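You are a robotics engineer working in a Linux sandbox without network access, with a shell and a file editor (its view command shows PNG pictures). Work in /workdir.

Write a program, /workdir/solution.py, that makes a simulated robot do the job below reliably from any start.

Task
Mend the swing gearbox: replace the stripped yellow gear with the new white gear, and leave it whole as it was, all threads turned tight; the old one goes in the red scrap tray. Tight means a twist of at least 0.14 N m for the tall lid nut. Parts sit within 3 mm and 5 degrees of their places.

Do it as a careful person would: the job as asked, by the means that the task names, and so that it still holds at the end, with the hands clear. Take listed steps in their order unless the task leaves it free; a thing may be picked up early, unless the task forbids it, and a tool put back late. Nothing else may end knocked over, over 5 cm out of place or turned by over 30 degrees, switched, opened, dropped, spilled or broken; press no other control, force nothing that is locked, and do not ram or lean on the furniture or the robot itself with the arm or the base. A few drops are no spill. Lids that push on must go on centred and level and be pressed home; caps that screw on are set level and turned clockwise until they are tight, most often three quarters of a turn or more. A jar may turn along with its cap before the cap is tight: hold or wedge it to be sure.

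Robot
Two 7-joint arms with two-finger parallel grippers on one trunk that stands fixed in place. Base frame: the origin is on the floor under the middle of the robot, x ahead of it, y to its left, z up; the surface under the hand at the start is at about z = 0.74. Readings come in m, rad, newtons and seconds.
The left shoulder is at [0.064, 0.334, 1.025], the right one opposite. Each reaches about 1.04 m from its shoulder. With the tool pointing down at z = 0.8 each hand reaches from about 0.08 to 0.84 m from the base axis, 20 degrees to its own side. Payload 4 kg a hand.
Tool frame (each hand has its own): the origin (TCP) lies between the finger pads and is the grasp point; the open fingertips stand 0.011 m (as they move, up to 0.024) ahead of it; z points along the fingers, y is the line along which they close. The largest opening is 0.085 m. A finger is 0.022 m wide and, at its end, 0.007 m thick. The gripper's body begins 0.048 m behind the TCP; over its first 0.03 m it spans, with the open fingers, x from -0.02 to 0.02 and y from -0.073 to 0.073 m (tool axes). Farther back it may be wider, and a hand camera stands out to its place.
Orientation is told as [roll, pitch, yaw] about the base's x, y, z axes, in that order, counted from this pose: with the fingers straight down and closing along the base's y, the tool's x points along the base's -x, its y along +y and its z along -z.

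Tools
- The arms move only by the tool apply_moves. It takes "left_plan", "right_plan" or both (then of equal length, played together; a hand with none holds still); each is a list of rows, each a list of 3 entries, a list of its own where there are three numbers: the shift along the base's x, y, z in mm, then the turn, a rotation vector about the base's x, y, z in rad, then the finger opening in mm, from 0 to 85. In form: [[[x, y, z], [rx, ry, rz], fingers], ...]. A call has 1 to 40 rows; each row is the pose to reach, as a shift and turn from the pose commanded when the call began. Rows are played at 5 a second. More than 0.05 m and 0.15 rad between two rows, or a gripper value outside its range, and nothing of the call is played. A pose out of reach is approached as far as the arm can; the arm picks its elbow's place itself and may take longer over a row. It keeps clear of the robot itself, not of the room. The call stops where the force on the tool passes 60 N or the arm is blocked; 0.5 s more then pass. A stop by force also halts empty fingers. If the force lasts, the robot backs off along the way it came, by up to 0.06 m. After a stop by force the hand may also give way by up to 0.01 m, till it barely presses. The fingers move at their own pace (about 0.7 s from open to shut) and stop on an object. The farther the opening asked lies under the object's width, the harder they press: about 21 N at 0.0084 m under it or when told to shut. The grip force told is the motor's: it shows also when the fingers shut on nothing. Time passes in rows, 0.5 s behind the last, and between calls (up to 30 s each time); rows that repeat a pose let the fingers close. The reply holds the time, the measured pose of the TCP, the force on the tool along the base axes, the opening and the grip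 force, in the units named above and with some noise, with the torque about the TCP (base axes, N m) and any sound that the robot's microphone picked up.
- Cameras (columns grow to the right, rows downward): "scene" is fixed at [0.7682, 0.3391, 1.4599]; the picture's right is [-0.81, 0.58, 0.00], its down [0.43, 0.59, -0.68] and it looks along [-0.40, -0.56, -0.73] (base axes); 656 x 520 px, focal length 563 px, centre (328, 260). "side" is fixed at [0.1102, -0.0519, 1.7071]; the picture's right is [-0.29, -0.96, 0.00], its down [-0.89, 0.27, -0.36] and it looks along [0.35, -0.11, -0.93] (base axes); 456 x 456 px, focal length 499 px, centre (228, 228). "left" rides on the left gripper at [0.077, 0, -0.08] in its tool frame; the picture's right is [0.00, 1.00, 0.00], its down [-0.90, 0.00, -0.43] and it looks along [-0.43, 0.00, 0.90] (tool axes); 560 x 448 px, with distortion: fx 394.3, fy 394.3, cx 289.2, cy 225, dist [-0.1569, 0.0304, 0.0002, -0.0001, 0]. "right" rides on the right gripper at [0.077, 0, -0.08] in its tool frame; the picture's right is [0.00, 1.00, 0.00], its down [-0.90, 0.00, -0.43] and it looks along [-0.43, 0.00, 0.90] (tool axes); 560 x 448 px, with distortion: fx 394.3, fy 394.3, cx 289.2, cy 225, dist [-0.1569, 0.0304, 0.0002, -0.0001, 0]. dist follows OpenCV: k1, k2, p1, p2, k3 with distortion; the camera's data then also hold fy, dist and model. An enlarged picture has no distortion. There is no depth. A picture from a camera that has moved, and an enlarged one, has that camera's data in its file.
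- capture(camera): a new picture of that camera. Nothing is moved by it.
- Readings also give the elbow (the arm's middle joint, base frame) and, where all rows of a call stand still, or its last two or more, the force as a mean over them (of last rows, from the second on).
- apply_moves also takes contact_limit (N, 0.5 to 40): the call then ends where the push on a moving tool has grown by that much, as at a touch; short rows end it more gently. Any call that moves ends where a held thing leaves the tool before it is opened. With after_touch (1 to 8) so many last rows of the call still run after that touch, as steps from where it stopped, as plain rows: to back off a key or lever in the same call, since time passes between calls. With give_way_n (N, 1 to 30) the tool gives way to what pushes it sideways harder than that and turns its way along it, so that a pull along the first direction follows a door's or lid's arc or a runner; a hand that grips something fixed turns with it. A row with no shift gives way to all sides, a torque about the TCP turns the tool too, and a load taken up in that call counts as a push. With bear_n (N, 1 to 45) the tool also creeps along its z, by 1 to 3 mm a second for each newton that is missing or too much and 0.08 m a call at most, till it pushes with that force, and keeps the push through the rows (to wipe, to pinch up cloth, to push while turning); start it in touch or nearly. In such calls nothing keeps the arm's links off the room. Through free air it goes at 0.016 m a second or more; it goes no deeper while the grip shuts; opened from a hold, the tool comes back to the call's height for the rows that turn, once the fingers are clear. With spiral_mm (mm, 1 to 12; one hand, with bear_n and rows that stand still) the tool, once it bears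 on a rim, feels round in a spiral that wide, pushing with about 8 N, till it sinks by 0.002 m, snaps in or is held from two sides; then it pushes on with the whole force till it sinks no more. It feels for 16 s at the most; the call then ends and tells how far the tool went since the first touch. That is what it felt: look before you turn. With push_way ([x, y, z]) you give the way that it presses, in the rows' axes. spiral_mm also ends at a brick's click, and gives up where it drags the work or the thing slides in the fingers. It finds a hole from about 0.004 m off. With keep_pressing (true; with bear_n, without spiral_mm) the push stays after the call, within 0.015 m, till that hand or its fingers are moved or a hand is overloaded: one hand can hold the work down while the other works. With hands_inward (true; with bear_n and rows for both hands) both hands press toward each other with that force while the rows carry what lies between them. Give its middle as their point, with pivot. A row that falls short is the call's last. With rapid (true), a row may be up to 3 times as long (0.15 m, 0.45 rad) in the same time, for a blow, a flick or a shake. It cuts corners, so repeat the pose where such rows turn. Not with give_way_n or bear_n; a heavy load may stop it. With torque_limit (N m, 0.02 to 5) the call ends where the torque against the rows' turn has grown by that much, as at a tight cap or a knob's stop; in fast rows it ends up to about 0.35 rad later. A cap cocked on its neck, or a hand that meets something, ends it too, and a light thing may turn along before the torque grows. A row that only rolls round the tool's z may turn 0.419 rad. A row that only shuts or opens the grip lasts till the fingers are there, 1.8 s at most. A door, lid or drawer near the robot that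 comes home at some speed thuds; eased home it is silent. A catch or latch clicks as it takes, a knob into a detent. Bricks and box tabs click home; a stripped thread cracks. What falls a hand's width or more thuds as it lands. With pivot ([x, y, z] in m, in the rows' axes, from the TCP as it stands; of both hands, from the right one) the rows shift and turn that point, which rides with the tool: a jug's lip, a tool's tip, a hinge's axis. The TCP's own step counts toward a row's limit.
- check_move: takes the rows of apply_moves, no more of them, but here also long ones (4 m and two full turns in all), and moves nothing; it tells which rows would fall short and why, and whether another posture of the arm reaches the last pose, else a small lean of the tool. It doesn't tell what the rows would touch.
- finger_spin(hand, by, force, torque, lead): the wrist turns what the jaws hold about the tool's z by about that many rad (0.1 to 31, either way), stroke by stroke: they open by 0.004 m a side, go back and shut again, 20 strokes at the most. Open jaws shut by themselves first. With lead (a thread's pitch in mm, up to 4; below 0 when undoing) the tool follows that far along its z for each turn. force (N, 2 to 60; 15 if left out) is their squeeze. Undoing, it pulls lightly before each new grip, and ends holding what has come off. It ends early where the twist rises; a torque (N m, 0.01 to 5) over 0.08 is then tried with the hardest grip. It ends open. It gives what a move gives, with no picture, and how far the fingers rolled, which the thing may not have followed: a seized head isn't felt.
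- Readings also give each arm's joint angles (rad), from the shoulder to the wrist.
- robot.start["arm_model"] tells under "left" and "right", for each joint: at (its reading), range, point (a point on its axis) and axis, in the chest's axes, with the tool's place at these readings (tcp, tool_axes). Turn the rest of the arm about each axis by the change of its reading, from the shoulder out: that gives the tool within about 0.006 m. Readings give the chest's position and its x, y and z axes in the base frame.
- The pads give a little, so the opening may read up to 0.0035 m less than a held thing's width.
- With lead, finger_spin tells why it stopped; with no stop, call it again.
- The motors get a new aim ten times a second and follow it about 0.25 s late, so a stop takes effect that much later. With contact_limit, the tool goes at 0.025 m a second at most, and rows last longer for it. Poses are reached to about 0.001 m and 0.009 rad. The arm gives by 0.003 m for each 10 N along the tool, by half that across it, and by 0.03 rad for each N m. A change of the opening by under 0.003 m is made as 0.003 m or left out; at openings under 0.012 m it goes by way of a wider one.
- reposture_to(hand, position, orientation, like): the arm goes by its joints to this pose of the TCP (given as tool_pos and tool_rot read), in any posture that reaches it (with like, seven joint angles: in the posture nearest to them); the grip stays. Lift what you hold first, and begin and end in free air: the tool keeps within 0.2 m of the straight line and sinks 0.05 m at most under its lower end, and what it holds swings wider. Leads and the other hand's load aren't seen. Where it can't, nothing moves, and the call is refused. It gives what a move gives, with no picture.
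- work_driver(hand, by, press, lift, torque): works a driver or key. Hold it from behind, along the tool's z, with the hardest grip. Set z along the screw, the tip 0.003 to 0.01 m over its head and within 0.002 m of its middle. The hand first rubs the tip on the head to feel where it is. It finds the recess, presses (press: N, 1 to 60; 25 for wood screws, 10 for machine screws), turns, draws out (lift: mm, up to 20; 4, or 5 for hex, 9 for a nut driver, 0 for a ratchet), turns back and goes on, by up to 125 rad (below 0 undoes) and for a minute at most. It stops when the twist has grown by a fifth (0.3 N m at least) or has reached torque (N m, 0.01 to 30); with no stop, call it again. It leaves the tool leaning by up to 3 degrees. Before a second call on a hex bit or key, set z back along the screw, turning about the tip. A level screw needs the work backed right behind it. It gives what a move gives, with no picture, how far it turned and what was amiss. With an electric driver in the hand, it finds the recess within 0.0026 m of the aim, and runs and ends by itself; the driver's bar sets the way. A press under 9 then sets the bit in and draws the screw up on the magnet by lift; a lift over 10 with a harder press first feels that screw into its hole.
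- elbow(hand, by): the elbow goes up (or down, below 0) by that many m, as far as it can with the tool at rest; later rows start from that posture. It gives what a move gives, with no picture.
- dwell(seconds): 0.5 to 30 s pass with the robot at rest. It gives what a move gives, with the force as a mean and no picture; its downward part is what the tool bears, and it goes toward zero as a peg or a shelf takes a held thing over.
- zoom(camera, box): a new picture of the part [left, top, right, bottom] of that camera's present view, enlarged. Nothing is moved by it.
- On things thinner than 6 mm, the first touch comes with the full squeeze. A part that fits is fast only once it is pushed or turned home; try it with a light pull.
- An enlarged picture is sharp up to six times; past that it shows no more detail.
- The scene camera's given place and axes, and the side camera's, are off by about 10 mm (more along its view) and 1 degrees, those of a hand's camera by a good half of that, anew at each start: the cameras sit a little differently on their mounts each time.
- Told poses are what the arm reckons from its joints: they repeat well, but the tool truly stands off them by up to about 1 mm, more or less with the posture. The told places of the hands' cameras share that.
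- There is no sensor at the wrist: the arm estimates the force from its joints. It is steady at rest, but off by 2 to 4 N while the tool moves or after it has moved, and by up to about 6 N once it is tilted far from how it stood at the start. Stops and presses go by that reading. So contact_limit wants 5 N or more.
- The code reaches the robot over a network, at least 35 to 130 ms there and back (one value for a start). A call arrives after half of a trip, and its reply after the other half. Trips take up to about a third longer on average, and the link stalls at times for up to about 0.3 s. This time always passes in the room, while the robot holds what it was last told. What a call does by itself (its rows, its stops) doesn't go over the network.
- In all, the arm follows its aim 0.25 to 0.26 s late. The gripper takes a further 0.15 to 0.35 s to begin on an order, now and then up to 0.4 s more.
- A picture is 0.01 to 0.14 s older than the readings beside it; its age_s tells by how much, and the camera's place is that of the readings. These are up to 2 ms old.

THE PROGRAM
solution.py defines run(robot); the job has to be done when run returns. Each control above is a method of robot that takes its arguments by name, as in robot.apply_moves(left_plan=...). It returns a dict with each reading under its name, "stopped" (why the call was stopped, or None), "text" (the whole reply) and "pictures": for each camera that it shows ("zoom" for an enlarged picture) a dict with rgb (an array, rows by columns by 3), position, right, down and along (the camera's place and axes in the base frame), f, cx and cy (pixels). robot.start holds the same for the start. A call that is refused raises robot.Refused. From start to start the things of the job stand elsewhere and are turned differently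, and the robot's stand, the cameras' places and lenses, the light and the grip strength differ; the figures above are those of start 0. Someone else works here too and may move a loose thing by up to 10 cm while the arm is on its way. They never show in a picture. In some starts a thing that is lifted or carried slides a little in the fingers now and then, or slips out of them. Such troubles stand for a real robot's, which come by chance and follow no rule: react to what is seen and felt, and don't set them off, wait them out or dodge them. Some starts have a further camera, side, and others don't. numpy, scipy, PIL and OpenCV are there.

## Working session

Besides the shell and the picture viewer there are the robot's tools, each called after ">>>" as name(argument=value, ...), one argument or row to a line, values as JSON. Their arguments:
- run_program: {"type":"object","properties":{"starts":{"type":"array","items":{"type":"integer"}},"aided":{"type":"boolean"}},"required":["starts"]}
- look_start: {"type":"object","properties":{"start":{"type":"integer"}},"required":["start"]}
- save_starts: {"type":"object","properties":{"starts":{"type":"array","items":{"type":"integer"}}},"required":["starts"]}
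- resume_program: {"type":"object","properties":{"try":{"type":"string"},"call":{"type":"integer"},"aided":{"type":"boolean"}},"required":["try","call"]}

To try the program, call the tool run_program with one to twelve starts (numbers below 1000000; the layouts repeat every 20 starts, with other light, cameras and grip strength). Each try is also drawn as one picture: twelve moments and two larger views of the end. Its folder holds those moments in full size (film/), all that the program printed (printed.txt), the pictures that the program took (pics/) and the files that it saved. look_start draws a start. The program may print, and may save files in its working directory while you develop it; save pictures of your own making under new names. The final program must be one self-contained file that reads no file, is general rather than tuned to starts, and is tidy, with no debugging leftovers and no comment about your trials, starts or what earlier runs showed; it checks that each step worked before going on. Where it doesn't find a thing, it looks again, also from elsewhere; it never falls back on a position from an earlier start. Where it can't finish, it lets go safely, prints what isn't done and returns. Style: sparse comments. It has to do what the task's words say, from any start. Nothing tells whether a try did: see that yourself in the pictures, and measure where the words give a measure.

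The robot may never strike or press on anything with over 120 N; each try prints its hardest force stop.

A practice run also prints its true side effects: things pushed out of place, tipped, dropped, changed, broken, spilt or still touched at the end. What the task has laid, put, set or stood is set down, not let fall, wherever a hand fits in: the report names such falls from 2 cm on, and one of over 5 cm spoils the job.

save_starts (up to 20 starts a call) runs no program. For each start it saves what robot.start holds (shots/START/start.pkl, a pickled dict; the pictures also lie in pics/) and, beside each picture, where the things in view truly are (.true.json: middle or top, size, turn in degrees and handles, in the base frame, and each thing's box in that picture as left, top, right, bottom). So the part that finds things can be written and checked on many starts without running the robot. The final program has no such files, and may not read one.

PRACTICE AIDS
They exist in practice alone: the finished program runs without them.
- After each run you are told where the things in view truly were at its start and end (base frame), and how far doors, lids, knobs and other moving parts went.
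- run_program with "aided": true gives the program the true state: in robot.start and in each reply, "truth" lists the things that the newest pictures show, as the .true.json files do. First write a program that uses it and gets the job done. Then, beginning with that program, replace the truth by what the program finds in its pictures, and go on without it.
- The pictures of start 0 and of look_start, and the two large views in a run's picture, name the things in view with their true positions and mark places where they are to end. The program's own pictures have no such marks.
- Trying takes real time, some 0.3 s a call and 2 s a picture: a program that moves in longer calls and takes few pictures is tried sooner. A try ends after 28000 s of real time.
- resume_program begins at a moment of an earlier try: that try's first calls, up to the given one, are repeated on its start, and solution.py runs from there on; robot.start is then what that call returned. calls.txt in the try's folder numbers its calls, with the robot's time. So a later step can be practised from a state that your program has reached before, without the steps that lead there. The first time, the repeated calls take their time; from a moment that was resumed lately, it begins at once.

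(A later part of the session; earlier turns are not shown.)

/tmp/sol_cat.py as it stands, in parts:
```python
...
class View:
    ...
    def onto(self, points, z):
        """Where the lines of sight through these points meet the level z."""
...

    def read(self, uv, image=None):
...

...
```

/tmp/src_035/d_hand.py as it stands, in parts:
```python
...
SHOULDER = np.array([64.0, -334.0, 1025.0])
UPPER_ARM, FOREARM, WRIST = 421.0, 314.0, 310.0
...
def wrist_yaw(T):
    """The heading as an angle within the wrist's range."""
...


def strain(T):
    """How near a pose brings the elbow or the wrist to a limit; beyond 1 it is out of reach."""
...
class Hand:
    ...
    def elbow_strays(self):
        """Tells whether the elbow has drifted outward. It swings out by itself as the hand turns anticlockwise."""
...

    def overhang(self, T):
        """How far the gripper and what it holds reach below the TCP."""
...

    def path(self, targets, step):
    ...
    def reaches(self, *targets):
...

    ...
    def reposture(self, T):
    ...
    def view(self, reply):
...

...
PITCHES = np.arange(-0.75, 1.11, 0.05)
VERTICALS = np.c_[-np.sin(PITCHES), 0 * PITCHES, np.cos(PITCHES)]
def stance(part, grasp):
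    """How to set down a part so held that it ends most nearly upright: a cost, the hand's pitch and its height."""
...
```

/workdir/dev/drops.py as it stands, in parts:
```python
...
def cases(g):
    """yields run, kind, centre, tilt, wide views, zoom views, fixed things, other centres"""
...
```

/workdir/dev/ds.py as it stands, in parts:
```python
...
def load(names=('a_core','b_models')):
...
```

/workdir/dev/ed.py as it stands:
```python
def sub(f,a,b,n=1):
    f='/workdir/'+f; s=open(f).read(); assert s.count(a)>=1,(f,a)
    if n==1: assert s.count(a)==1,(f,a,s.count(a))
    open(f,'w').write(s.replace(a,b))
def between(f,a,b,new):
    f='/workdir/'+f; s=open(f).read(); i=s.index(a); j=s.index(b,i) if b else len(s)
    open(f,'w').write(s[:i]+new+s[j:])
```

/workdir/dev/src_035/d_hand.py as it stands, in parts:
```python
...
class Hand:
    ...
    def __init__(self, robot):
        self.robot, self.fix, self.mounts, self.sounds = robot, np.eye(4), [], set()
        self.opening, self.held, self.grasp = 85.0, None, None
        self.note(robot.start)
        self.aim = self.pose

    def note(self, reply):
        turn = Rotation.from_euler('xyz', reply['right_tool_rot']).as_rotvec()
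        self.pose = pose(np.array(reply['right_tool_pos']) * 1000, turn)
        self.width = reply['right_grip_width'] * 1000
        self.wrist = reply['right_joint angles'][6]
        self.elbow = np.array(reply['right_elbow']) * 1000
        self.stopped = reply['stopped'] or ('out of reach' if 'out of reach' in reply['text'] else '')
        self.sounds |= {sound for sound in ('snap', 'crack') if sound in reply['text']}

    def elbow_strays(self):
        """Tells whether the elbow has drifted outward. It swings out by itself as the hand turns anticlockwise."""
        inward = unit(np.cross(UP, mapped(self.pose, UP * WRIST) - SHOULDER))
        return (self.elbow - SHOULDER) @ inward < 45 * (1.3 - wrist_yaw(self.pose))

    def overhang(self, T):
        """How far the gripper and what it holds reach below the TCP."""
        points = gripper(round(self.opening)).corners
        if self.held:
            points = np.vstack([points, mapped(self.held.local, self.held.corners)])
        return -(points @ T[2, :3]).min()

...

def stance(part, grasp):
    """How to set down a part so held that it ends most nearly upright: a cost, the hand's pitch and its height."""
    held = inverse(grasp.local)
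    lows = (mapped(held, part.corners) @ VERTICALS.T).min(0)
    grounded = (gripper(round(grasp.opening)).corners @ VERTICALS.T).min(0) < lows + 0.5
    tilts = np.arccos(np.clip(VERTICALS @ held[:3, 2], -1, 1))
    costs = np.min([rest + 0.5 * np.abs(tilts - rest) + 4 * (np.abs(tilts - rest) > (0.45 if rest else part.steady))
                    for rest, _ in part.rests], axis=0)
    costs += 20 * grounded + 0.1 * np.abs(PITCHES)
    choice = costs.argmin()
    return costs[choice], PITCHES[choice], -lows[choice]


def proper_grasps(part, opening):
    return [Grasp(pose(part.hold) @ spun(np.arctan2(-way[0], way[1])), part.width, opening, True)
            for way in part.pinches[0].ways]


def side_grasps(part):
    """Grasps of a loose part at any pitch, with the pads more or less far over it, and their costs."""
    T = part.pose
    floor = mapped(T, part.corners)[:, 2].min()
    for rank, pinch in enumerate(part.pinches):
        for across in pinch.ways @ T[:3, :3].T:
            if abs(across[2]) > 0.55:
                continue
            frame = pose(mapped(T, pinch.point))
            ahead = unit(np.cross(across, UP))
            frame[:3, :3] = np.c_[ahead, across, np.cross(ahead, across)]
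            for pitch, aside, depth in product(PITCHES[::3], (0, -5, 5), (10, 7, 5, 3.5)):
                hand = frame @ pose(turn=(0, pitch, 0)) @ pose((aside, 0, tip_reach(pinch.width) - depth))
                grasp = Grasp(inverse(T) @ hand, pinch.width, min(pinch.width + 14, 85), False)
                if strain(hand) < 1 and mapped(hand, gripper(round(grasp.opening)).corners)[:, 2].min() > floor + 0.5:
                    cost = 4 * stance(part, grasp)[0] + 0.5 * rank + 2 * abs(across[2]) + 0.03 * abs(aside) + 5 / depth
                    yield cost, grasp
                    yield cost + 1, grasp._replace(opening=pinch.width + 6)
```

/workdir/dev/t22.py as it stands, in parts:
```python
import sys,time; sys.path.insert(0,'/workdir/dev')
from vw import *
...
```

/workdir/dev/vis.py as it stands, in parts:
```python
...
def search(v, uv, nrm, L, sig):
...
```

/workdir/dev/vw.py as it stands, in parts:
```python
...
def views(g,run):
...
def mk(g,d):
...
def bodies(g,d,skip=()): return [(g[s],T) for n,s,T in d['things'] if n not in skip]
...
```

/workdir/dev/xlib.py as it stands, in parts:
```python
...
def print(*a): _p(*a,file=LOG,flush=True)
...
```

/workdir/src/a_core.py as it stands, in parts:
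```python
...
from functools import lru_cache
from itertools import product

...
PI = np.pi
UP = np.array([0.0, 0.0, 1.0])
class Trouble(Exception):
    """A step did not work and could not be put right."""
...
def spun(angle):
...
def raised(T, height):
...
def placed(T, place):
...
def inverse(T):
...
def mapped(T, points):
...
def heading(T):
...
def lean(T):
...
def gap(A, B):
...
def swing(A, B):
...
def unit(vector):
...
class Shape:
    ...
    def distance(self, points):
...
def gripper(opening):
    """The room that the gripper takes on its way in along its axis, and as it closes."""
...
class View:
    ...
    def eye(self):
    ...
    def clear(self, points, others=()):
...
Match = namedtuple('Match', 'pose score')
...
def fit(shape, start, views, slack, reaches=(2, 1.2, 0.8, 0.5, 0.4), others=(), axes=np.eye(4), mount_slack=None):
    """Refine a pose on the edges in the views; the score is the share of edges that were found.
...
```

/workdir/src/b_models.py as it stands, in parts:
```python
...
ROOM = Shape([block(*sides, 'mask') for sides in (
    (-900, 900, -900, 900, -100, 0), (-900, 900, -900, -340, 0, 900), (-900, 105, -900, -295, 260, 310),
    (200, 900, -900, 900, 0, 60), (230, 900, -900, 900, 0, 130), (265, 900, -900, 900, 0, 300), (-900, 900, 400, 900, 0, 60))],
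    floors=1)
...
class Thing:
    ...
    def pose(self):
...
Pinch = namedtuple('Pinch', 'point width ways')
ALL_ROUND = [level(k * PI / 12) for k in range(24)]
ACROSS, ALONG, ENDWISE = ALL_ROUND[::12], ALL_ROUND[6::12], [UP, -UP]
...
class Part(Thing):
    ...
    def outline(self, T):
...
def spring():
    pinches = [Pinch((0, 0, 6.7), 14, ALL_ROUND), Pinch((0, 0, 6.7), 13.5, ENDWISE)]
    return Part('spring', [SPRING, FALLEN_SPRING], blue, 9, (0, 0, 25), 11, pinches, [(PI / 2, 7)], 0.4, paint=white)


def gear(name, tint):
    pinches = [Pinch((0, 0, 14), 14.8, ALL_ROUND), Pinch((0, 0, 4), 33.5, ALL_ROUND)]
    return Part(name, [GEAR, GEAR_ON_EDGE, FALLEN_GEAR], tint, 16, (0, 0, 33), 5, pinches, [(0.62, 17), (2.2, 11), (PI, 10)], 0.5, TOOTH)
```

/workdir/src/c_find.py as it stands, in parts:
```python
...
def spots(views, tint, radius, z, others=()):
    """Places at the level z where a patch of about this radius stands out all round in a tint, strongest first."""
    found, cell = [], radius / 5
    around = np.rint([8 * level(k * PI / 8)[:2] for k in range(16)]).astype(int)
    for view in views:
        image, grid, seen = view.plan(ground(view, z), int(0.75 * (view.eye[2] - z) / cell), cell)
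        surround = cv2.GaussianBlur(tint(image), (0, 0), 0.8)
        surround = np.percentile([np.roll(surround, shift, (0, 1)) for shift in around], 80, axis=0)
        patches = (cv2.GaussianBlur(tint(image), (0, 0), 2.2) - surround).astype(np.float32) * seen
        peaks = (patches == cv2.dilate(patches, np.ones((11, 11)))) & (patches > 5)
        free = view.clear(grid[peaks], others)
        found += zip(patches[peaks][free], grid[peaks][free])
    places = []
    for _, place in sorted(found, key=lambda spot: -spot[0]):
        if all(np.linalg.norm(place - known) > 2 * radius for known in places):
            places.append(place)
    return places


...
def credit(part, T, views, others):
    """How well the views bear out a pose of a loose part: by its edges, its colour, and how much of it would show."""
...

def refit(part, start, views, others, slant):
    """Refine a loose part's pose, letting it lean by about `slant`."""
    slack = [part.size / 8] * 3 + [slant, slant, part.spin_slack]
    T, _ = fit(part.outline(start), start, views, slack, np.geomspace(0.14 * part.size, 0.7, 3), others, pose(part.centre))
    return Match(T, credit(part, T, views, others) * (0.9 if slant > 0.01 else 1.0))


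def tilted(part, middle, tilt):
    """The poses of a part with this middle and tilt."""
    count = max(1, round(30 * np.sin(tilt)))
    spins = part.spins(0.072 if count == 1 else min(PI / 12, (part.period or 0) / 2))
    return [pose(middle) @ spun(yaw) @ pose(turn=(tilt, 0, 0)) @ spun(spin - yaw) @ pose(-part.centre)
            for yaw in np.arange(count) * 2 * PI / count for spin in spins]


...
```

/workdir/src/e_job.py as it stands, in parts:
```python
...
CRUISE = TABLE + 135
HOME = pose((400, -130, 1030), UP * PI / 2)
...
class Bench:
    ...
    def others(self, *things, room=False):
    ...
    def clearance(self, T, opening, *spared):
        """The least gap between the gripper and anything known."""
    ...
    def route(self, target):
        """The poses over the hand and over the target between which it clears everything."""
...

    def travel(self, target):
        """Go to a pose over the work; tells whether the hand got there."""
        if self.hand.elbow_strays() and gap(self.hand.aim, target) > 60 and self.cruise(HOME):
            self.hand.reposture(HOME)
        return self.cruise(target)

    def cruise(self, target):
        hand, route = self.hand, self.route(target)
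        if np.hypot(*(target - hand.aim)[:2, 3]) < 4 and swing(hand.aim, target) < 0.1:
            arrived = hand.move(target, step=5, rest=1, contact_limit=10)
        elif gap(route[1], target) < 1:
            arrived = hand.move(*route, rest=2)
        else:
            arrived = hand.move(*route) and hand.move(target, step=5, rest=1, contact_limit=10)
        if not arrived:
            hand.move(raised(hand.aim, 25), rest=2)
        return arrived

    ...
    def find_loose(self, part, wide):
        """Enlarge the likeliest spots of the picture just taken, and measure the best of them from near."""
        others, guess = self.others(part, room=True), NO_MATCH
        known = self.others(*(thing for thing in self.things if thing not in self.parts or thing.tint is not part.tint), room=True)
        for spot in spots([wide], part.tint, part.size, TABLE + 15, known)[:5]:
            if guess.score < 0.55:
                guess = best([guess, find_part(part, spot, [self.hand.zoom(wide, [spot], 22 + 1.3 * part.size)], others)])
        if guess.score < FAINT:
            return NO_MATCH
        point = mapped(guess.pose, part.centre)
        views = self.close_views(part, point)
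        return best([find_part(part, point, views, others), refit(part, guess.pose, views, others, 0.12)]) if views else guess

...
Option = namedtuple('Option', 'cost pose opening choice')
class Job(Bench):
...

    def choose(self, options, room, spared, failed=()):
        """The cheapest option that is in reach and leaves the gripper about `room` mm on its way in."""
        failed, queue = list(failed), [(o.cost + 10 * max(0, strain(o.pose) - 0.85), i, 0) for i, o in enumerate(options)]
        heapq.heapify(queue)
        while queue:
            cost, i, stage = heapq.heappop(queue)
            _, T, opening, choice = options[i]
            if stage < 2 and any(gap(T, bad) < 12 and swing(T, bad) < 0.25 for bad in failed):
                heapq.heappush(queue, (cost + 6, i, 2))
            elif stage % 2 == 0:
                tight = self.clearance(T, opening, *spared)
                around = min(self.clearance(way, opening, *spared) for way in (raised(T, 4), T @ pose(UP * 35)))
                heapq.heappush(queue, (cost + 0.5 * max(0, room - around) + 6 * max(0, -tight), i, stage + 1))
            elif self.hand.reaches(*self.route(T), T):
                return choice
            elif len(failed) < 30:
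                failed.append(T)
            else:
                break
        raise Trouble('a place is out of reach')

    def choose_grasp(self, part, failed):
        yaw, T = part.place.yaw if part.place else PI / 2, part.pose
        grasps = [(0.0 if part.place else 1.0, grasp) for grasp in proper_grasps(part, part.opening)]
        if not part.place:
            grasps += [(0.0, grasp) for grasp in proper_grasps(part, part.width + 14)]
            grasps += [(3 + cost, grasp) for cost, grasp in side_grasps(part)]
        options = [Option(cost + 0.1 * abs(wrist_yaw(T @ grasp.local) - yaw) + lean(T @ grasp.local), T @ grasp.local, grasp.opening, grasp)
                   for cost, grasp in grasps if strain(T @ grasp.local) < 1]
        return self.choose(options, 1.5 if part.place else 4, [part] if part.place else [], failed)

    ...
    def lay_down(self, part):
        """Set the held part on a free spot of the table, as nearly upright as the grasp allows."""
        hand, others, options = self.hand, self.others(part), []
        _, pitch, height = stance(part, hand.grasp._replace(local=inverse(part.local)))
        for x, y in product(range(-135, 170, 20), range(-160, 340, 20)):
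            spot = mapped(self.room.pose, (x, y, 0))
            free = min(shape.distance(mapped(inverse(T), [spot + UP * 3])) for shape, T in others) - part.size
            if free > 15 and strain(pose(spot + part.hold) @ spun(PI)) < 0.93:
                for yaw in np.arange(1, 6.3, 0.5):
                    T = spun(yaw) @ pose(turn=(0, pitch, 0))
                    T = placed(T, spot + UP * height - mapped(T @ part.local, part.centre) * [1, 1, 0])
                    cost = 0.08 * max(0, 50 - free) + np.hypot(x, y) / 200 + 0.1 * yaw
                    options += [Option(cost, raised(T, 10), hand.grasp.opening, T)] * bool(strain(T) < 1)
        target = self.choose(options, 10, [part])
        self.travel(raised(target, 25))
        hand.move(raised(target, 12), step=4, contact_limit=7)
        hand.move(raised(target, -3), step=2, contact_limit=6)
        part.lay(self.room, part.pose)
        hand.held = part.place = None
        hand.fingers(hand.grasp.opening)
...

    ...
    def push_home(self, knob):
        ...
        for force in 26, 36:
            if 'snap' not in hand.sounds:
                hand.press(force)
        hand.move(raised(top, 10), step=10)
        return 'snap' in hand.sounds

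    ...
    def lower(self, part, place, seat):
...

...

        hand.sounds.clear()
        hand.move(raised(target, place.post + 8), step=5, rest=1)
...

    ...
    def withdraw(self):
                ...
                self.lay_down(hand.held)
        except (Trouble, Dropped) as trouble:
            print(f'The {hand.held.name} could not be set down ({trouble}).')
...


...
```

```bash
cd /workdir; for s in 66 69 61; do echo == $s; grep "apply_\|^ *[0-9.]* #[0-9]* [a-z]" runs/035_start$s/log.txt | python3 -c "
import sys,re
last=None
for l in sys.stdin:
    m=re.search(r'\[ *([-\d.]+) +([-\d.]+) +([-\d.]+) *\] \[([-\d.]+), ([-\d.]+), ([-\d.]+)\].*ey([-\d.]+) sw(-?\d+) q7 ([-\d.]+)',l)
    if m:
        sw=int(m.group(8))
        if last is None or abs(sw-last)>45: print(l.split()[0],m.groups()); last=sw
"; done; grep -c CHECK runs/035*/log.txt
```

```text
== 66
3.9 ('315.1', '-335.', '1015.7', '0.0', '-0.002', '0.0', '-0.12', '442', '-2.33')
13.0 ('389.5', '-296.3', '1076.5', '0.001', '0.351', '1.57', '-0.28', '53', '-1.90')
26.7 ('386.3', '-131.8', '917.5', '-0.003', '0.347', '1.569', '-0.12', '112', '-2.10')
91.1 ('274.5', '-149.1', '907.6', '0.0', '-0.004', '1.499', '-0.25', '64', '-2.08')
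109.0 ('274.5', '-112.7', '905.', '-0.002', '0.45', '1.571', '-0.10', '131', '-2.31')
111.3 ('274.4', '-190.8', '903.', '0.0', '-0.051', '1.569', '-0.29', '43', '-1.89')
115.0 ('309.5', '-148.3', '904.7', '0.005', '0.0', '-3.14', '-0.25', '121', '-0.45')
416.5 ('381.', '7.9', '927.7', '-0.003', '-0.005', '1.697', '-0.17', '51', '-2.12')
522.1 ('336.1', '-333.8', '801.8', '-0.004', '0.002', '-3.114', '-0.32', '98', '0.24')
527.8 ('274.5', '-148.9', '897.8', '-0.002', '0.005', '1.506', '-0.27', '34', '-2.22')
637.9 ('391.', '-108.1', '929.2', '0.002', '-0.005', '-3.14', '-0.25', '91', '-0.55')
== 69
3.5 ('292.6', '-354.9', '1029.7', '0.0', '0.0', '0.0', '-0.15', '412', '-2.38')
12.1 ('390.1', '-296.8', '1076.4', '0.005', '0.353', '1.578', '-0.28', '53', '-1.89')
25.6 ('401.6', '-132.3', '917.9', '-0.005', '0.348', '1.567', '-0.12', '112', '-2.08')
48.8 ('348.3', '25.7', '905.4', '-0.002', '0.054', '1.571', '-0.05', '179', '-1.88')
51.1 ('348.4', '116.5', '896.4', '0.003', '0.602', '1.576', '0.06', '109', '-2.31')
58.1 ('355.1', '51.6', '916.8', '0.004', '0.452', '1.572', '0.02', '165', '-2.12')
107.3 ('275.8', '-192.9', '901.9', '0.0', '-0.051', '1.573', '-0.26', '72', '-1.74')
110.8 ('311.2', '-149.8', '903.2', '0.005', '0.0', '3.138', '-0.23', '146', '-0.34')
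212.9 ('390.4', '-107.7', '858.5', '0.0', '-0.004', '-0.381', '-0.24', '192', '2.10')
258.5 ('422.7', '56.1', '928.3', '-0.002', '-0.002', '1.632', '-0.06', '142', '-1.88')
390.1 ('374.3', '-14.6', '927.2', '0.007', '-0.002', '1.632', '-0.15', '86', '-2.01')
503.4 ('276.4', '-150.1', '798.3', '0.0', '0.003', '1.487', '-0.11', '140', '-1.39')
964.0 ('399.9', '-130.4', '1024.7', '0.0', '0.0', '1.565', '-0.24', '61', '-1.93')
== 61
4.8 ('282.3', '-362.9', '1107.8', '0.001', '0.0', '0.0', '-0.17', '378', '-2.48')
12.9 ('389.8', '-296.6', '1076.9', '0.002', '0.349', '1.576', '-0.28', '50', '-1.90')
26.4 ('386.1', '-134.1', '918.1', '-0.005', '0.352', '1.571', '-0.13', '110', '-2.11')
105.0 ('477.2', '-20.6', '810.6', '0.016', '0.445', '-1.984', '-0.28', '54', '0.74')
143.1 ('310.3', '-128.9', '904.', '0.002', '-0.002', '3.136', '-0.25', '105', '-0.57')
423.8 ('481.8', '42.6', '927.9', '0.007', '-0.005', '1.532', '-0.12', '53', '-2.17')
546.5 ('389.6', '-149.3', '907.7', '0.0', '-0.002', '1.553', '-0.18', '111', '-1.67')
826.8 ('390.1', '-206.2', '859.3', '-0.002', '-0.003', '-0.381', '-0.32', '158', '2.16')
955.1 ('402.1', '166.3', '896.3', '0.0', '0.003', '1.646', '-0.02', '107', '-2.15')
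runs/035_start60/log.txt:0
runs/035_start61/log.txt:0
runs/035_start62/log.txt:6
runs/035_start63/log.txt:3
runs/035_start64/log.txt:5
runs/035_start65/log.txt:0
runs/035_start66/log.txt:0
runs/035_start67/log.txt:0
runs/035_start68/log.txt:0
runs/035_start69/log.txt:0
runs/035_start70/log.txt:0
runs/035_start71/log.txt:0
```

```bash
cd /workdir; cp -r src dev/src_036; cat > /tmp/e1.py <<'EOF'
import sys; sys.path.insert(0,'/workdir/dev')
from ed import *
sub('src/a_core.py','from itertools import product','from itertools import islice, product')
# models
sub('src/b_models.py',"[(PI / 2, 7)], 0.4, paint=white)","[(PI / 2, 7)], 0.6, paint=white)")
sub('src/b_models.py',"Pinch((0, 0, 4), 33.5, ALL_ROUND)]","Pinch((0, 0, 4), 31.5, ALL_ROUND), Pinch((0, 0, 10), 20, ENDWISE)]")
# hand
between('src/d_hand.py','    def elbow_strays(self):','    def overhang','''    def elbow_strays(self):
        """Tells whether the elbow has drifted toward the wall or the trunk, beyond its swing with the hand's heading."""
        inward = unit(np.cross(UP, mapped(self.pose, UP * WRIST) - SHOULDER))
        return not 0 < (self.elbow - SHOULDER) @ inward + 45 * (wrist_yaw(self.pose) - 1.3) < 200

''')
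sub('src/d_hand.py',"        self.sounds |= {sound for sound in ('snap', 'crack') if sound in reply['text']}\n","        self.snapped |= 'snap' in reply['text']\n")
sub('src/d_hand.py',"self.robot, self.fix, self.mounts, self.sounds = robot, np.eye(4), [], set()","self.robot, self.fix, self.mounts, self.snapped = robot, np.eye(4), [], False")
sub('src/e_job.py',"if 'snap' not in hand.sounds:","if not hand.snapped:")
sub('src/e_job.py',"return 'snap' in hand.sounds","return hand.snapped")
sub('src/e_job.py',"hand.sounds.clear()","hand.snapped = False")
between('src/d_hand.py','def stance(part, grasp):','def proper_grasps','''def stances(part, grasp):
    """For each pitch of the hand: how badly a part so held would settle when let go, and the hand's height for it."""
    held = inverse(grasp.local)
    lows = (mapped(held, part.corners) @ VERTICALS.T).min(0)
    falls = (lows + 0.5 - (gripper(round(grasp.opening)).corners @ VERTICALS.T).min(0)).clip(0)
    tilts = np.arccos(np.clip(VERTICALS @ held[:3, 2], -1, 1))
    upsets = [(rest, np.abs(tilts - rest) + 0.02 * falls) for rest, _ in part.rests]
    costs = np.min([rest + 0.5 * upset + 4 * (upset > (0.45 if rest else part.steady)) for rest, upset in upsets], axis=0)
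    return costs + 0.03 * falls + 20 * (falls > 6) + 0.1 * np.abs(PITCHES), falls - lows


''')
sub('src/d_hand.py',"4 * stance(part, grasp)[0] +","4 * stances(part, grasp)[0].min() +")
# job
between('src/e_job.py','    def travel(self, target):','    def cruise','''    def go_home(self):
        if self.cruise(HOME) or self.hand.aim[2, 3] - self.hand.overhang(self.hand.aim) > CRUISE + 50:
            self.hand.reposture(HOME)

    def travel(self, target):
        """Go to a pose over the work; tells whether the hand got there."""
        if self.hand.elbow_strays() and gap(self.hand.aim, target) > 60:
            self.go_home()
        return self.cruise(target)

''')
between('src/e_job.py','    def choose(self, options','    def choose_grasp','''    def ranked(self, options, room, spared, shunned):
        """Options from the cheapest on. It costs extra to leave the gripper under `room` mm, or to be like a shunned pose."""
        queue = [(option.cost + 10 * max(0, strain(option.pose) - 0.85), i, 0) for i, option in enumerate(options)]
        heapq.heapify(queue)
        while queue:
            cost, i, stage = heapq.heappop(queue)
            _, T, opening, _ = options[i]
            if stage < 2 and any(gap(T, bad) < 45 and swing(T, bad) < 0.25 for bad in shunned):
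                heapq.heappush(queue, (cost + 6, i, 2))
            elif stage % 2 == 0:
                tight = self.clearance(T, opening, *spared)
                around = min(self.clearance(way, opening, *spared) for way in (raised(T, 4), T @ pose(UP * 35)))
                heapq.heappush(queue, (cost + 0.5 * max(0, room - around) + 6 * max(0, -tight), i, stage + 1))
            else:
                yield options[i]

    def choose(self, options, room, spared, failed=()):
        """The best option that is in reach, if need be from a fresh posture."""
        for patience in 6, 40:
            shunned = list(failed)
            for _, T, _, choice in islice(self.ranked(options, room, spared, shunned), patience):
                if self.hand.reaches(*self.route(T), T):
                    return choice
                shunned.append(T)
            self.go_home()
        raise Trouble('a place is out of reach')

''')
between('src/e_job.py',"        _, pitch, height = stance(","        target = self.choose(options, 10, [part])",'''        costs, heights = stances(part, hand.grasp._replace(local=inverse(part.local)))
        for x, y in product(range(-135, 170, 20), range(-160, 340, 20)):
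            spot = mapped(self.room.pose, (x, y, 0))
            free = min(shape.distance(mapped(inverse(T), [spot + UP * 3])) for shape, T in others) - part.size
            if free > 15 and strain(pose(spot + part.hold) @ spun(PI)) < 0.93:
                for yaw, k in product(np.arange(1, 6.3, 0.5), {costs.argmin(), (costs + 5 * np.abs(PITCHES)).argmin()}):
                    T = spun(yaw) @ pose(turn=(0, PITCHES[k], 0))
                    T = placed(T, spot + UP * heights[k] - mapped(T @ part.local, part.centre) * [1, 1, 0])
                    cost = 4 * costs[k] + 0.08 * max(0, 50 - free) + np.hypot(x, y) / 200 + 0.1 * yaw
                    options += [Option(cost, raised(T, 10), hand.grasp.opening, T)] * bool(strain(T) < 1)
''')
sub('src/e_job.py',"except (Trouble, Dropped) as trouble:","except (Trouble, Dropped, hand.robot.Refused) as trouble:")
# finder
between('src/c_find.py','def refit(part','def tilted','''def refit(part, start, views, others, slant):
    """Refine a loose part's pose, letting it lean by about `slant`. It is unlikely to lean with nothing near."""
    slack = [part.size / 8] * 3 + [slant, slant, part.spin_slack]
    T, _ = fit(part.outline(start), start, views, slack, np.geomspace(0.14 * part.size, 0.7, 3), others, pose(part.centre))
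    odds = 0.9 if slant > 0.01 else 1.0
    if all(shape is ROOM or shape.distance(mapped(inverse(P) @ T, [part.centre])) > 1.5 * part.size for shape, P in others):
        odds *= np.clip(1 - 3 * min(abs(lean(T) - rest) - 0.12 * (0 < rest < 3) for rest, _ in part.rests), 0.5, 1)
    return Match(T, odds * credit(part, T, views, others))


''')
between('src/c_find.py','        surround = cv2.GaussianBlur(tint(image)','    places = []','''        free = view.clear(grid.reshape(-1, 3), others).reshape(seen.shape)
        shade = np.where(free, tint(image), np.median(tint(image)[free]))
        surround = np.percentile([np.roll(cv2.GaussianBlur(shade, (0, 0), 0.8), shift, (0, 1)) for shift in around], 80, axis=0)
        patches = (cv2.GaussianBlur(shade, (0, 0), 2.2) - surround).astype(np.float32) * free
        peaks = (patches == cv2.dilate(patches, np.ones((11, 11)))) & (patches > 5)
        found += zip(patches[peaks], grid[peaks])
''')
EOF
python3 /tmp/e1.py; dev/build.sh; cat dev/vw.py; ls dev/t2[12].py; cat dev/t21.py dev/t22.py
```

```text
1503 solution.py
import sys,pickle,cv2,numpy as np
sys.path.insert(0,'/workdir/dev')
from ds import *
def views(g,run):
    V=pickle.load(open(f'/workdir/runs/{run}/views.pkl','rb'))
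    return V
def mk(g,d):
    pic=dict(d['pic']); pic['rgb']=cv2.imdecode(pic['rgb'],cv2.IMREAD_UNCHANGED)
    return g['View'](pic,d['fix'],[(g['finger_mask'](d['w']),d['hand'])])
def bodies(g,d,skip=()): return [(g[s],T) for n,s,T in d['things'] if n not in skip]
if __name__=='__main__':
    g=load(); ims=[]; raw='-r' in sys.argv
    for a in sys.argv[1:]:
        if a=='-r': continue
        run,idx=a.split(':'); V=views(g,run)
        for i in idx.split(','):
            d=V[int(i)]; v=mk(g,d); B=bodies(g,d)
            im=draw(v,[] if raw else B,1,B); im=cv2.resize(im,(560,448))
            cv2.putText(im,f'{run} {i} #{d["n"]} {d["held"]}',(5,15),0,0.5,(255,255,0),1); ims.append(im)
    sheet(ims,3)
dev/t21.py
dev/t22.py
import sys,glob; sys.path.insert(0,'/workdir/dev')
from vw import *
g=load(('a_core','b_models','c_find')); mapped=g['mapped']
P={'new gear':g['gear']('n',g['white']),'old gear':g['gear']('o',g['yellow']),'lid nut':g['nut'](),'knob':g['knob'](),'lid':g['lid'](),'spring':g['spring']()}
S={}
for d in sorted(glob.glob('/workdir/runs/03[35]_*')):
    run=d.split('/')[-1]; V=views(g,run); per={}
    for dd in V[20::2]:
        if dd['held']: continue
        v=mk(g,dd)
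        for k,(n,s,T) in enumerate(dd['things']):
            o=[(g[s2],T2) for j,(n2,s2,T2) in enumerate(dd['things']) if j!=k]
            if n in P:
                p=P[n]; pts=mapped(T,p.centre+(p.shape.points[::5]-p.centre)*[.6,.6,.85]); c=v.clear(pts,[x for x,(n2,_,_) in zip(o,[t for j,t in enumerate(dd['things']) if j!=k])])
            elif n=='board': pts=mapped(T,[(x,y,12) for x in(-40,-30,30,40) for y in (-50,-20,20,50)]); c=v.clear(pts,o)
            elif n=='gearbox': pts=mapped(T,[(x,y,8) for x in(-30,40,60,100) for y in (-60,-50)]); c=v.clear(pts,o)
            else: continue
            if n=='gearbox':
                tp=mapped(T,[(x,y,0) for x in(-70,-50) for y in (-60,0,60)]); tc=v.clear(tp,o)
                if tc.any(): rgb=v.read(v.project(tp[tc])[None])[0]; per.setdefault('table',[]).append(rgb)
            if c.mean()>.4: per.setdefault(n,[]).append(v.read(v.project(pts[c])[None])[0])
    for n,l in per.items(): S.setdefault(n,[]).append(np.vstack(l))
ref={'y':(.52,.36,.12),'b':(.18,.33,.49),'g':(.345,.335,.32)}
for n,l in S.items():
    ch=[(x+2)/(x+2).sum(1,keepdims=True) for x in l]; med=np.array([np.median(c,0) for c in ch])
    print('%-9s'%n,med.mean(0),med.std(0),{k:[np.percentile([(np.linalg.norm(c-r,axis=1)<t).mean() for c in ch],[0,50,100]).round(2).tolist() for t in (.13,)] for k,r in ref.items()})
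import sys,time; sys.path.insert(0,'/workdir/dev')
from vw import *
g=load(('a_core','b_models','c_find')); globals().update({k:v for k,v in g.items() if k not in ('views','draw','__name__')})
C=pickle.load(open('/tmp/cases.pkl','rb')); c=[c for c in C if c['id']=='34:0#316'][0]
p=gear('o',yellow); others=[(g[s],T) for s,T in c['others']]; near=[mk(g,d) for d in c['near']]
R=[]
for tilt in (1.25,1.46,1.67,1.88):
    poses=tilted(p,c['c'],tilt)
    for k,st in enumerate(scan(p.outline(poses[0]),poses,near,28,p.size/25,rises=np.arange(-12,13,2))[:3]):
        m=refit(p,st,near,others,0.12); R.append(m)
        print(tilt,k,'%.2f'%m.score,(mapped(st,p.centre)-c['c']).round(1),st[:3,2].round(2),(mapped(m.pose,p.centre)-c['c']).round(1),m.pose[:3,2].round(2))
M=[refit(p,T,near,others,0.12) for T in tilted(p,c['c'],1.57) if T[1,2]>0.8]
m=best(M); print('%.2f'%m.score,(mapped(m.pose,p.centre)-c['c']).round(1),m.pose[:3,2].round(2))
sheet([draw(v,[(p.outline(m.pose),m.pose)],2,others,500) for v in near],3)
```

```bash
cd /workdir; cat > /tmp/e2.py <<'EOF'
import sys; sys.path.insert(0,'/workdir/dev')
from ed import *
sub('src/c_find.py',"np.median(tint(image)[free])","np.median(tint(image)[seen])")
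sub('src/e_job.py',"""        known = self.others(*(thing for thing in self.things if thing not in self.parts or thing.tint is not part.tint), room=True)
""","""        unlike = [other for other in self.parts if other.tint is not part.tint and other.paint is not part.paint]
        known = self.others(self.gearbox, self.board, self.tray, *unlike, room=True)
""")
EOF
python3 /tmp/e2.py; cat dev/ds.py | head -30; cat > dev/t23.py <<'EOF'
"""rank of the true spot, old against new"""
import sys,glob,re,time; sys.path.insert(0,'/workdir/dev')
from vw import *
g=load(('a_core','b_models','c_find'))
o={}; exec(''.join(open(f'/workdir/dev/src_036/{n}.py').read() for n in('a_core','b_models','c_find')),o)
KEY={'new white gear':'new gear','stripped yellow gear':'old gear','gearbox lid':'lid','tall lid nut':'lid nut','blue swing knob':'knob','clutch spring':'spring'}
P={'new gear':g['gear']('n',g['white']),'old gear':g['gear']('o',g['yellow']),'lid nut':g['nut'](),'knob':g['knob'](),'lid':g['lid'](),'spring':g['spring']()}
tot=[0,0,0]
for d in sorted(glob.glob('/workdir/runs/03[0-9]_*')):
    run=d.split('/')[-1]; L=open(d+'/log.txt').read().split('\n'); V=None; start=None; drop=False
    for l in L:
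        if 'left the tool' in l: drop=True
        m=re.match(r'\s*[\d.]+ #(\d+) seek (.*)',l)
        if m: start=int(m.group(1)); kind=m.group(2).strip()
        end=re.match(r'\s*[\d.]+ #(\d+)\s+-> seek',l)
        if start and (end or l is L[-1]):
            n1=int(end.group(1)) if end else 99999
            if drop:
                V=V or views(g,run); Z=[v for v in V if start<v['n']<=n1]
                tr=[t for v in Z for t in (v['truth'] or []) if KEY.get(t['name'])==kind and t.get('centre')]
                known=[T[:3,3] for n,s,T in Z[0]['things'] if n=='lid nut'] if Z else []
                if kind=='lid nut': tr=[t for t in tr if all(np.hypot(*(np.array(t['centre'][:2])*1000-k[:2]))>6 for k in known)]
                if tr:
                    c=np.array(tr[-1]['centre'])*1000; p=P[kind]; out=[]
                    for dd in [v for v in Z if 'dist' in v['pic'] and v['pic']['position'][2]>1.08][:5]:
                        v=mk(g,dd); B=bodies(g,dd); box=[T for n,s,T in dd['things'] if n=='gearbox'][0]; room=[(g['ROOM'],g['pose'](box[:3,3]))]
                        if not v.clear(c[None]+[0,0,6],B)[0]: continue
                        k0=[(g[s],T) for n,s,T in dd['things'] if n in P and P[n].tint is p.tint]+room
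                        k1=[(g[s],T) for n,s,T in dd['things'] if n in P and (P[n].tint is p.tint or P[n].paint is p.paint)]+room
                        r=[]
                        for f,k in (o['spots'],k0),(g['spots'],k1):
                            t=time.time(); S=f([v],p.tint,p.size,755.,k)
                            r.append(next((i for i,s in enumerate(S) if np.linalg.norm(s-v.onto(c,755.))<p.size+8),99))
                        out.append(tuple(r)); tot[0]+=1; tot[1]+=r[0]<5; tot[2]+=r[1]<5
                    print(run,kind,c,tr[-1]['tilt'],out,'%.1fs'%(time.time()-t),flush=True)
            start=None; drop=False
print(tot)
EOF
OMP_NUM_THREADS=1 python3 dev/t23.py
```

```text
import pickle,glob,sys,numpy as np
from PIL import Image
np.set_printoptions(precision=3,suppress=True,linewidth=170)
def load(names=('a_core','b_models')):
    g={}
    src=''.join(open(f'/workdir/src/{n}.py').read()+'\n' for n in names)
    import types; m=types.ModuleType('sol'); sys.modules['sol']=m
    open('/tmp/sol_cat.py','w').write(src)
    exec(compile(src,'/tmp/sol_cat.py','exec'),m.__dict__); return m.__dict__
def sets(pat='02[123]_*'):
    for f in sorted(glob.glob(f'/workdir/runs/{pat}/cal.pkl')):
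        D,T=pickle.load(open(f,'rb')); yield f.split('/')[-2],D,T
def toolT(d):
    T=np.eye(4); T[:3,:3]=d['R']; T[:3,3]=d['p']*1000; return T
def draw(v,bodies,scale=2,others=(),crop=None):
    import cv2
    im=cv2.resize(v.rgb.astype(np.uint8),None,fx=scale,fy=scale,interpolation=cv2.INTER_CUBIC); al=[]
    for shape,T in bodies:
        pts,uv,n=v.edges(shape,T,others)
        if not len(uv): continue
        al.append(uv)
        span=max(2,0.4*v.scale(T[:3,3])); o,c=v.nearest_edges(uv,n,span)
        for p,oo,cc in zip(uv,o,c):
            cv2.circle(im,tuple(int(round(c)) for c in (p+.5)*scale-.5),1,(0,255,0) if abs(oo)<.4*span and cc>8 else (255,0,255),-1)
    if crop and al:
        uv=np.vstack(al)*scale; c=(uv.min(0)+uv.max(0))/2; h=max((uv.max(0)-uv.min(0)).max()/2+20,40)
        M=np.array([[crop/2/h,0,crop/2-c[0]*crop/2/h],[0,crop/2/h,crop/2-c[1]*crop/2/h]])
        im=cv2.warpAffine(im,M,(crop,crop),flags=cv2.INTER_AREA)
    return im
def sheet(ims,cols,width=1700,out='/tmp/m.png'):
030_start49 lid nut [407. -26. 772.] 0 [(0, 0), (0, 0)] 0.1s
030_start55 spring [343.  10. 758.] 0 [(0, 0)] 0.4s
034_start0 lid nut [405.  -1. 772.] 0 [(0, 0), (0, 0)] 0.1s
034_start0 lid nut [404.  -1. 772.] 0 [(0, 0), (0, 0)] 0.1s
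034_start0 lid [356.  26. 770.] 0 [(0, 0)] 0.0s
034_start0 old gear [ 398. -157.  805.] 90 [(0, 0), (0, 0), (0, 0), (0, 0), (0, 0)] 0.1s
034_start11 knob [301.  53. 764.] 0 [(0, 0), (0, 0)] 0.1s
034_start11 lid nut [410.  19. 772.] 0 [(0, 0), (0, 0)] 0.1s
034_start11 lid nut [417.  77. 772.] 0 [] 0.1s
034_start11 lid nut [ 390. -206.  825.] 0 [(0, 0)] 0.1s
034_start11 lid [368. -48. 770.] 3 [(0, 0)] 0.0s
034_start11 spring [294.   1. 758.] 0 [] 0.0s
034_start11 new gear [ 390. -150.  802.] 0 [] 0.0s
034_start13 new gear [ 281. -160.  750.] 0 [(0, 0)] 0.1s
034_start13 knob [301. 142. 764.] 0 [] 0.1s
034_start13 lid nut [ 390. -108.  825.] 0 [(0, 0)] 0.1s
034_start13 spring [ 390. -150.  818.] 0 [] 0.1s
034_start13 old gear [ 390. -150.  802.] 0 [] 0.1s
034_start13 lid [ 399. -159.  831.] 49 [(99, 1), (0, 0), (0, 0), (0, 0), (0, 0)] 0.0s
034_start16 new gear [ 276. -149.  750.] 0 [(0, 0)] 0.1s
034_start16 spring [ 390. -150.  818.] 0 [] 0.1s
034_start16 lid [359.  79. 770.] 0 [(0, 0)] 0.0s
034_start6 lid [ 390. -156.  817.] 0 [(1, 1)] 0.0s
034_start6 lid nut [ 390. -108.  825.] 0 [(0, 0)] 0.1s
034_start9 lid [345.  52. 770.] 0 [(0, 0)] 0.0s
034_start9 lid nut [426.  57. 773.] 12 [(0, 0), (0, 0), (0, 0), (0, 0)] 0.1s
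034_start9 knob [ 390. -150.  853.] 0 [(99, 0), (0, 0), (0, 0)] 0.0s
036_start0 old gear [ 468. -181.  760.] 123 [(0, 0)] 0.1s
036_start11 lid [ 390. -156.  840.] 22 [(0, 0), (0, 0)] 0.0s
036_start11 spring [ 361. -103.  754.] 0 [(0, 0)] 0.4s
036_start12 old gear [ 390. -150.  802.] 0 [] 0.5s
036_start12 spring [378. -18. 759.] 90 [(99, 6), (99, 6), (99, 2), (99, 4), (99, 7)] 0.4s
036_start13 lid nut [411. -27. 748.] 81 [(0, 0), (0, 0)] 0.1s
036_start13 spring [ 248. -129.  746.] 90 [(1, 1), (2, 0)] 0.3s
036_start13 lid [ 383. -147.  833.] 49 [(99, 0), (99, 1), (0, 0), (0, 0), (0, 0)] 0.0s
036_start14 knob [ 390. -150.  853.] 0 [(99, 0), (0, 0), (0, 0)] 0.0s
036_start14 lid nut [442. -25. 772.] 0 [(0, 0)] 0.1s
036_start14 lid nut [ 400. -188.  847.] 0 [(0, 0), (0, 0), (0, 0), (99, 3), (0, 0)] 0.1s
036_start14 lid nut [ 402. -189.  847.] 0 [(0, 0), (0, 0), (0, 0), (99, 0), (0, 0)] 0.1s
036_start14 spring [539. -19. 746.] 180 [(2, 4)] 0.4s
036_start14 lid [ 389. -157.  817.] 0 [(0, 0)] 0.0s
036_start16 new gear [ 285. -142.  750.] 0 [(0, 0)] 0.1s
036_start7 knob [ 390. -150.  853.] 0 [(99, 0), (0, 0), (0, 0)] 0.0s
036_start7 new gear [ 324. -140.  751.] 124 [(0, 0), (2, 3), (3, 3), (2, 3)] 0.1s
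036_start9 knob [ 383. -129.  840.] 0 [(0, 0), (0, 0), (0, 0), (0, 0), (0, 0)] 0.0s
036_start9 lid nut [ 444. -289.  748.] 81 [(0, 0), (0, 0)] 0.1s
036_start9 lid [ 390. -158.  816.] 0 [(0, 0)] 0.0s
036_start9 old gear [ 390. -150.  802.] 0 [] 0.0s
036_start9 new gear [ 515. -434.   11.] 124 [(99, 99)] 0.1s
[89, 75, 85]
```

```bash
cd /workdir; cat > dev/t24.py <<'EOF'
"""tints for the spring"""
import sys,glob,re,time; sys.path.insert(0,'/workdir/dev')
from drops import *
g=load(('a_core','b_models','c_find')); mapped=g['mapped']
K=[]
for run,kind,c,tilt,wide,zoom,fixed,oc in cases(g):
    if kind=='spring':
        for v in wide:
            if v.clear(c[None]+[0,0,6],fixed)[0]: K.append((run,c,tilt,v,[(g['ROOM'],g['pose'](fixed[0][1][:3,3]))]))
for run,n0,n1,c,tilt in [('036_start12',None,None,(378,-18,759),90),('036_start13',0,0,(248,-129,746),90),('036_start14',0,0,(539,-19,746),180),('036_start11',0,0,(361,-103,754),0),('036_start12',0,0,(297,-130,746),90)]:
    c=np.array(c,float); n=0
    for dd in views(g,run):
        tr=[t for t in dd['truth'] or [] if t['name']=='clutch spring' and t.get('centre') and np.linalg.norm(np.array(t['centre'])*1000-c)<4]
        if tr and 'dist' in dd['pic'] and dd['pic']['position'][2]>1.08 and not any(n=='spring' for n,s,T in dd['things']) and n<5:
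            v=mk(g,dd); box=[T for n,s,T in dd['things'] if n=='gearbox'][0]
            if v.clear(c[None]+[0,0,6],bodies(g,dd))[0]:
                n+=1; K.append((run,c,tilt,v,[(g[s],T) for nn,s,T in dd['things'] if nn in('knob','lid','new gear')]+[(g['ROOM'],g['pose'](box[:3,3]))]))
tints={'blue':g['blue'],'white':g['white'],'chroma':lambda r:200*(r[...,2]-r[...,0])/(r[...,2]+r[...,0]+30),
 'b-.6r':lambda r:r[...,2]-0.6*r[...,0],'b-.8r':lambda r:r[...,2]-0.8*r[...,0],'b-.45r':lambda r:r[...,2]-0.45*r[...,0],'b-.8g':lambda r:r[...,2]-0.8*r[...,1]}
R=[]
for run,c,tilt,v,k in K:
    r=[next((i for i,s in enumerate(g['spots']([v],t,9,755.,k)) if np.linalg.norm(s-v.onto(c,755.))<14),99) for t in tints.values()]
    R.append(r); print(run,c.round(),tilt,r,flush=True)
R=np.array(R); print(list(tints),(R<1).sum(0),(R<3).sum(0),(R<5).sum(0),len(R))
EOF
OMP_NUM_THREADS=1 python3 dev/t24.py
```

```text
11 [ 311. -118.  746.] 180 [4, 99, 7, 99, 8, 99, 15]
11 [ 311. -118.  746.] 180 [5, 99, 8, 99, 14, 99, 99]
11 [ 311. -118.  746.] 180 [2, 99, 99, 99, 16, 99, 99]
11 [ 311. -118.  746.] 180 [3, 99, 99, 99, 19, 99, 99]
11 [ 311. -118.  746.] 180 [4, 37, 6, 99, 12, 99, 99]
11 [ 311. -118.  746.] 180 [5, 99, 9, 99, 14, 99, 99]
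12 [293.   1. 758.] 0 [1, 1, 2, 2, 2, 3, 1]
12 [293.   1. 758.] 0 [1, 2, 2, 2, 2, 3, 1]
12 [293.   1. 758.] 0 [1, 9, 2, 8, 1, 12, 9]
12 [293.   1. 758.] 0 [0, 4, 1, 3, 1, 4, 3]
13 [278.  63. 758.] 0 [1, 2, 3, 1, 1, 4, 1]
13 [278.  63. 758.] 0 [1, 1, 2, 2, 1, 3, 1]
13 [278.  63. 758.] 0 [1, 7, 2, 6, 1, 8, 5]
14 [ 439. -154.  754.] 90 [2, 1, 0, 1, 1, 3, 7]
14 [ 439. -154.  754.] 90 [3, 6, 1, 5, 2, 7, 99]
14 [ 439. -154.  754.] 90 [99, 99, 99, 99, 99, 99, 99]
15 [357. -44. 746.] 0 [2, 6, 3, 5, 5, 6, 4]
15 [357. -44. 746.] 0 [2, 20, 9, 15, 10, 20, 11]
15 [357. -44. 746.] 0 [2, 99, 9, 99, 8, 99, 99]
15 [357. -44. 746.] 0 [2, 99, 12, 99, 14, 99, 99]
15 [357. -44. 746.] 0 [1, 21, 7, 14, 6, 22, 8]
15 [357. -44. 746.] 0 [2, 10, 4, 9, 8, 12, 8]
16 [292.  66. 758.] 0 [1, 1, 2, 2, 1, 2, 1]
16 [292.  66. 758.] 0 [99, 99, 99, 99, 99, 99, 99]
2 [294. -61. 746.] 0 [1, 99, 11, 99, 17, 99, 99]
2 [294. -61. 746.] 0 [4, 99, 9, 99, 10, 99, 99]
6 [339.  30. 758.] 90 [1, 1, 3, 2, 1, 2, 1]
6 [339.  30. 758.] 90 [2, 2, 2, 2, 2, 3, 1]
6 [339.  30. 758.] 90 [1, 8, 2, 9, 2, 9, 7]
6 [339.  30. 758.] 90 [0, 3, 1, 1, 0, 3, 0]
6 [339.  30. 758.] 90 [99, 99, 99, 99, 99, 99, 99]
7 [316. -39. 746.] 90 [4, 38, 9, 21, 9, 99, 9]
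7 [316. -39. 746.] 90 [2, 99, 5, 99, 7, 99, 11]
7 [316. -39. 746.] 90 [99, 99, 99, 99, 99, 99, 99]
7 [316. -39. 746.] 90 [5, 99, 9, 99, 9, 99, 8]
7 [316. -39. 746.] 90 [2, 27, 7, 20, 8, 27, 8]
9 [301.  51. 758.] 0 [3, 2, 3, 3, 3, 4, 1]
9 [301.  51. 758.] 0 [1, 9, 2, 5, 2, 11, 7]
9 [301.  51. 758.] 0 [0, 19, 1, 14, 4, 20, 17]
49 [ 381. -107.  754.] 90 [7, 6, 1, 6, 5, 8, 99]
49 [ 381. -107.  754.] 90 [1, 3, 1, 4, 1, 5, 99]
49 [ 381. -107.  754.] 90 [1, 99, 1, 99, 99, 99, 99]
49 [ 381. -107.  754.] 90 [1, 14, 1, 16, 3, 16, 99]
49 [ 381. -107.  754.] 90 [1, 2, 2, 4, 2, 4, 8]
49 [ 381. -107.  754.] 90 [1, 99, 1, 99, 3, 99, 99]
50 [ 365. -156.  754.] 0 [8, 11, 99, 15, 9, 11, 8]
50 [ 365. -156.  754.] 0 [2, 11, 3, 11, 4, 13, 99]
50 [ 365. -156.  754.] 0 [1, 8, 2, 6, 4, 10, 99]
50 [ 365. -156.  754.] 0 [2, 99, 99, 99, 10, 99, 99]
50 [ 365. -156.  754.] 0 [6, 99, 99, 99, 99, 99, 99]
50 [ 365. -156.  754.] 0 [2, 5, 2, 5, 4, 7, 99]
50 [ 365. -156.  754.] 0 [99, 15, 99, 99, 99, 99, 99]
50 [ 365. -156.  754.] 0 [1, 10, 3, 8, 5, 13, 99]
036_start12 [378. -18. 759.] 90 [6, 4, 3, 4, 6, 5, 4]
036_start12 [378. -18. 759.] 90 [6, 15, 99, 14, 9, 15, 11]
036_start12 [378. -18. 759.] 90 [2, 13, 3, 13, 7, 13, 11]
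036_start12 [378. -18. 759.] 90 [4, 5, 5, 4, 4, 5, 3]
036_start12 [378. -18. 759.] 90 [7, 6, 4, 6, 5, 6, 5]
036_start13 [ 248. -129.  746.] 90 [1, 8, 3, 6, 4, 10, 4]
036_start13 [ 248. -129.  746.] 90 [0, 16, 2, 13, 6, 16, 11]
036_start14 [539. -19. 746.] 180 [4, 21, 3, 18, 12, 21, 14]
036_start11 [ 361. -103.  754.] 0 [0, 14, 1, 12, 1, 15, 99]
036_start12 [ 297. -130.  746.] 90 [4, 11, 4, 7, 5, 14, 4]
036_start12 [ 297. -130.  746.] 90 [5, 7, 4, 6, 4, 9, 5]
036_start12 [ 297. -130.  746.] 90 [5, 12, 5, 10, 6, 15, 5]
036_start12 [ 297. -130.  746.] 90 [5, 6, 4, 6, 4, 9, 5]
036_start12 [ 297. -130.  746.] 90 [5, 7, 4, 7, 4, 9, 5]
['blue', 'white', 'chroma', 'b-.6r', 'b-.8r', 'b-.45r', 'b-.8g'] [5 0 1 0 1 0 1] [39 10 24  9 18  2  9] [49 14 40 15 30 12 15] 67
```

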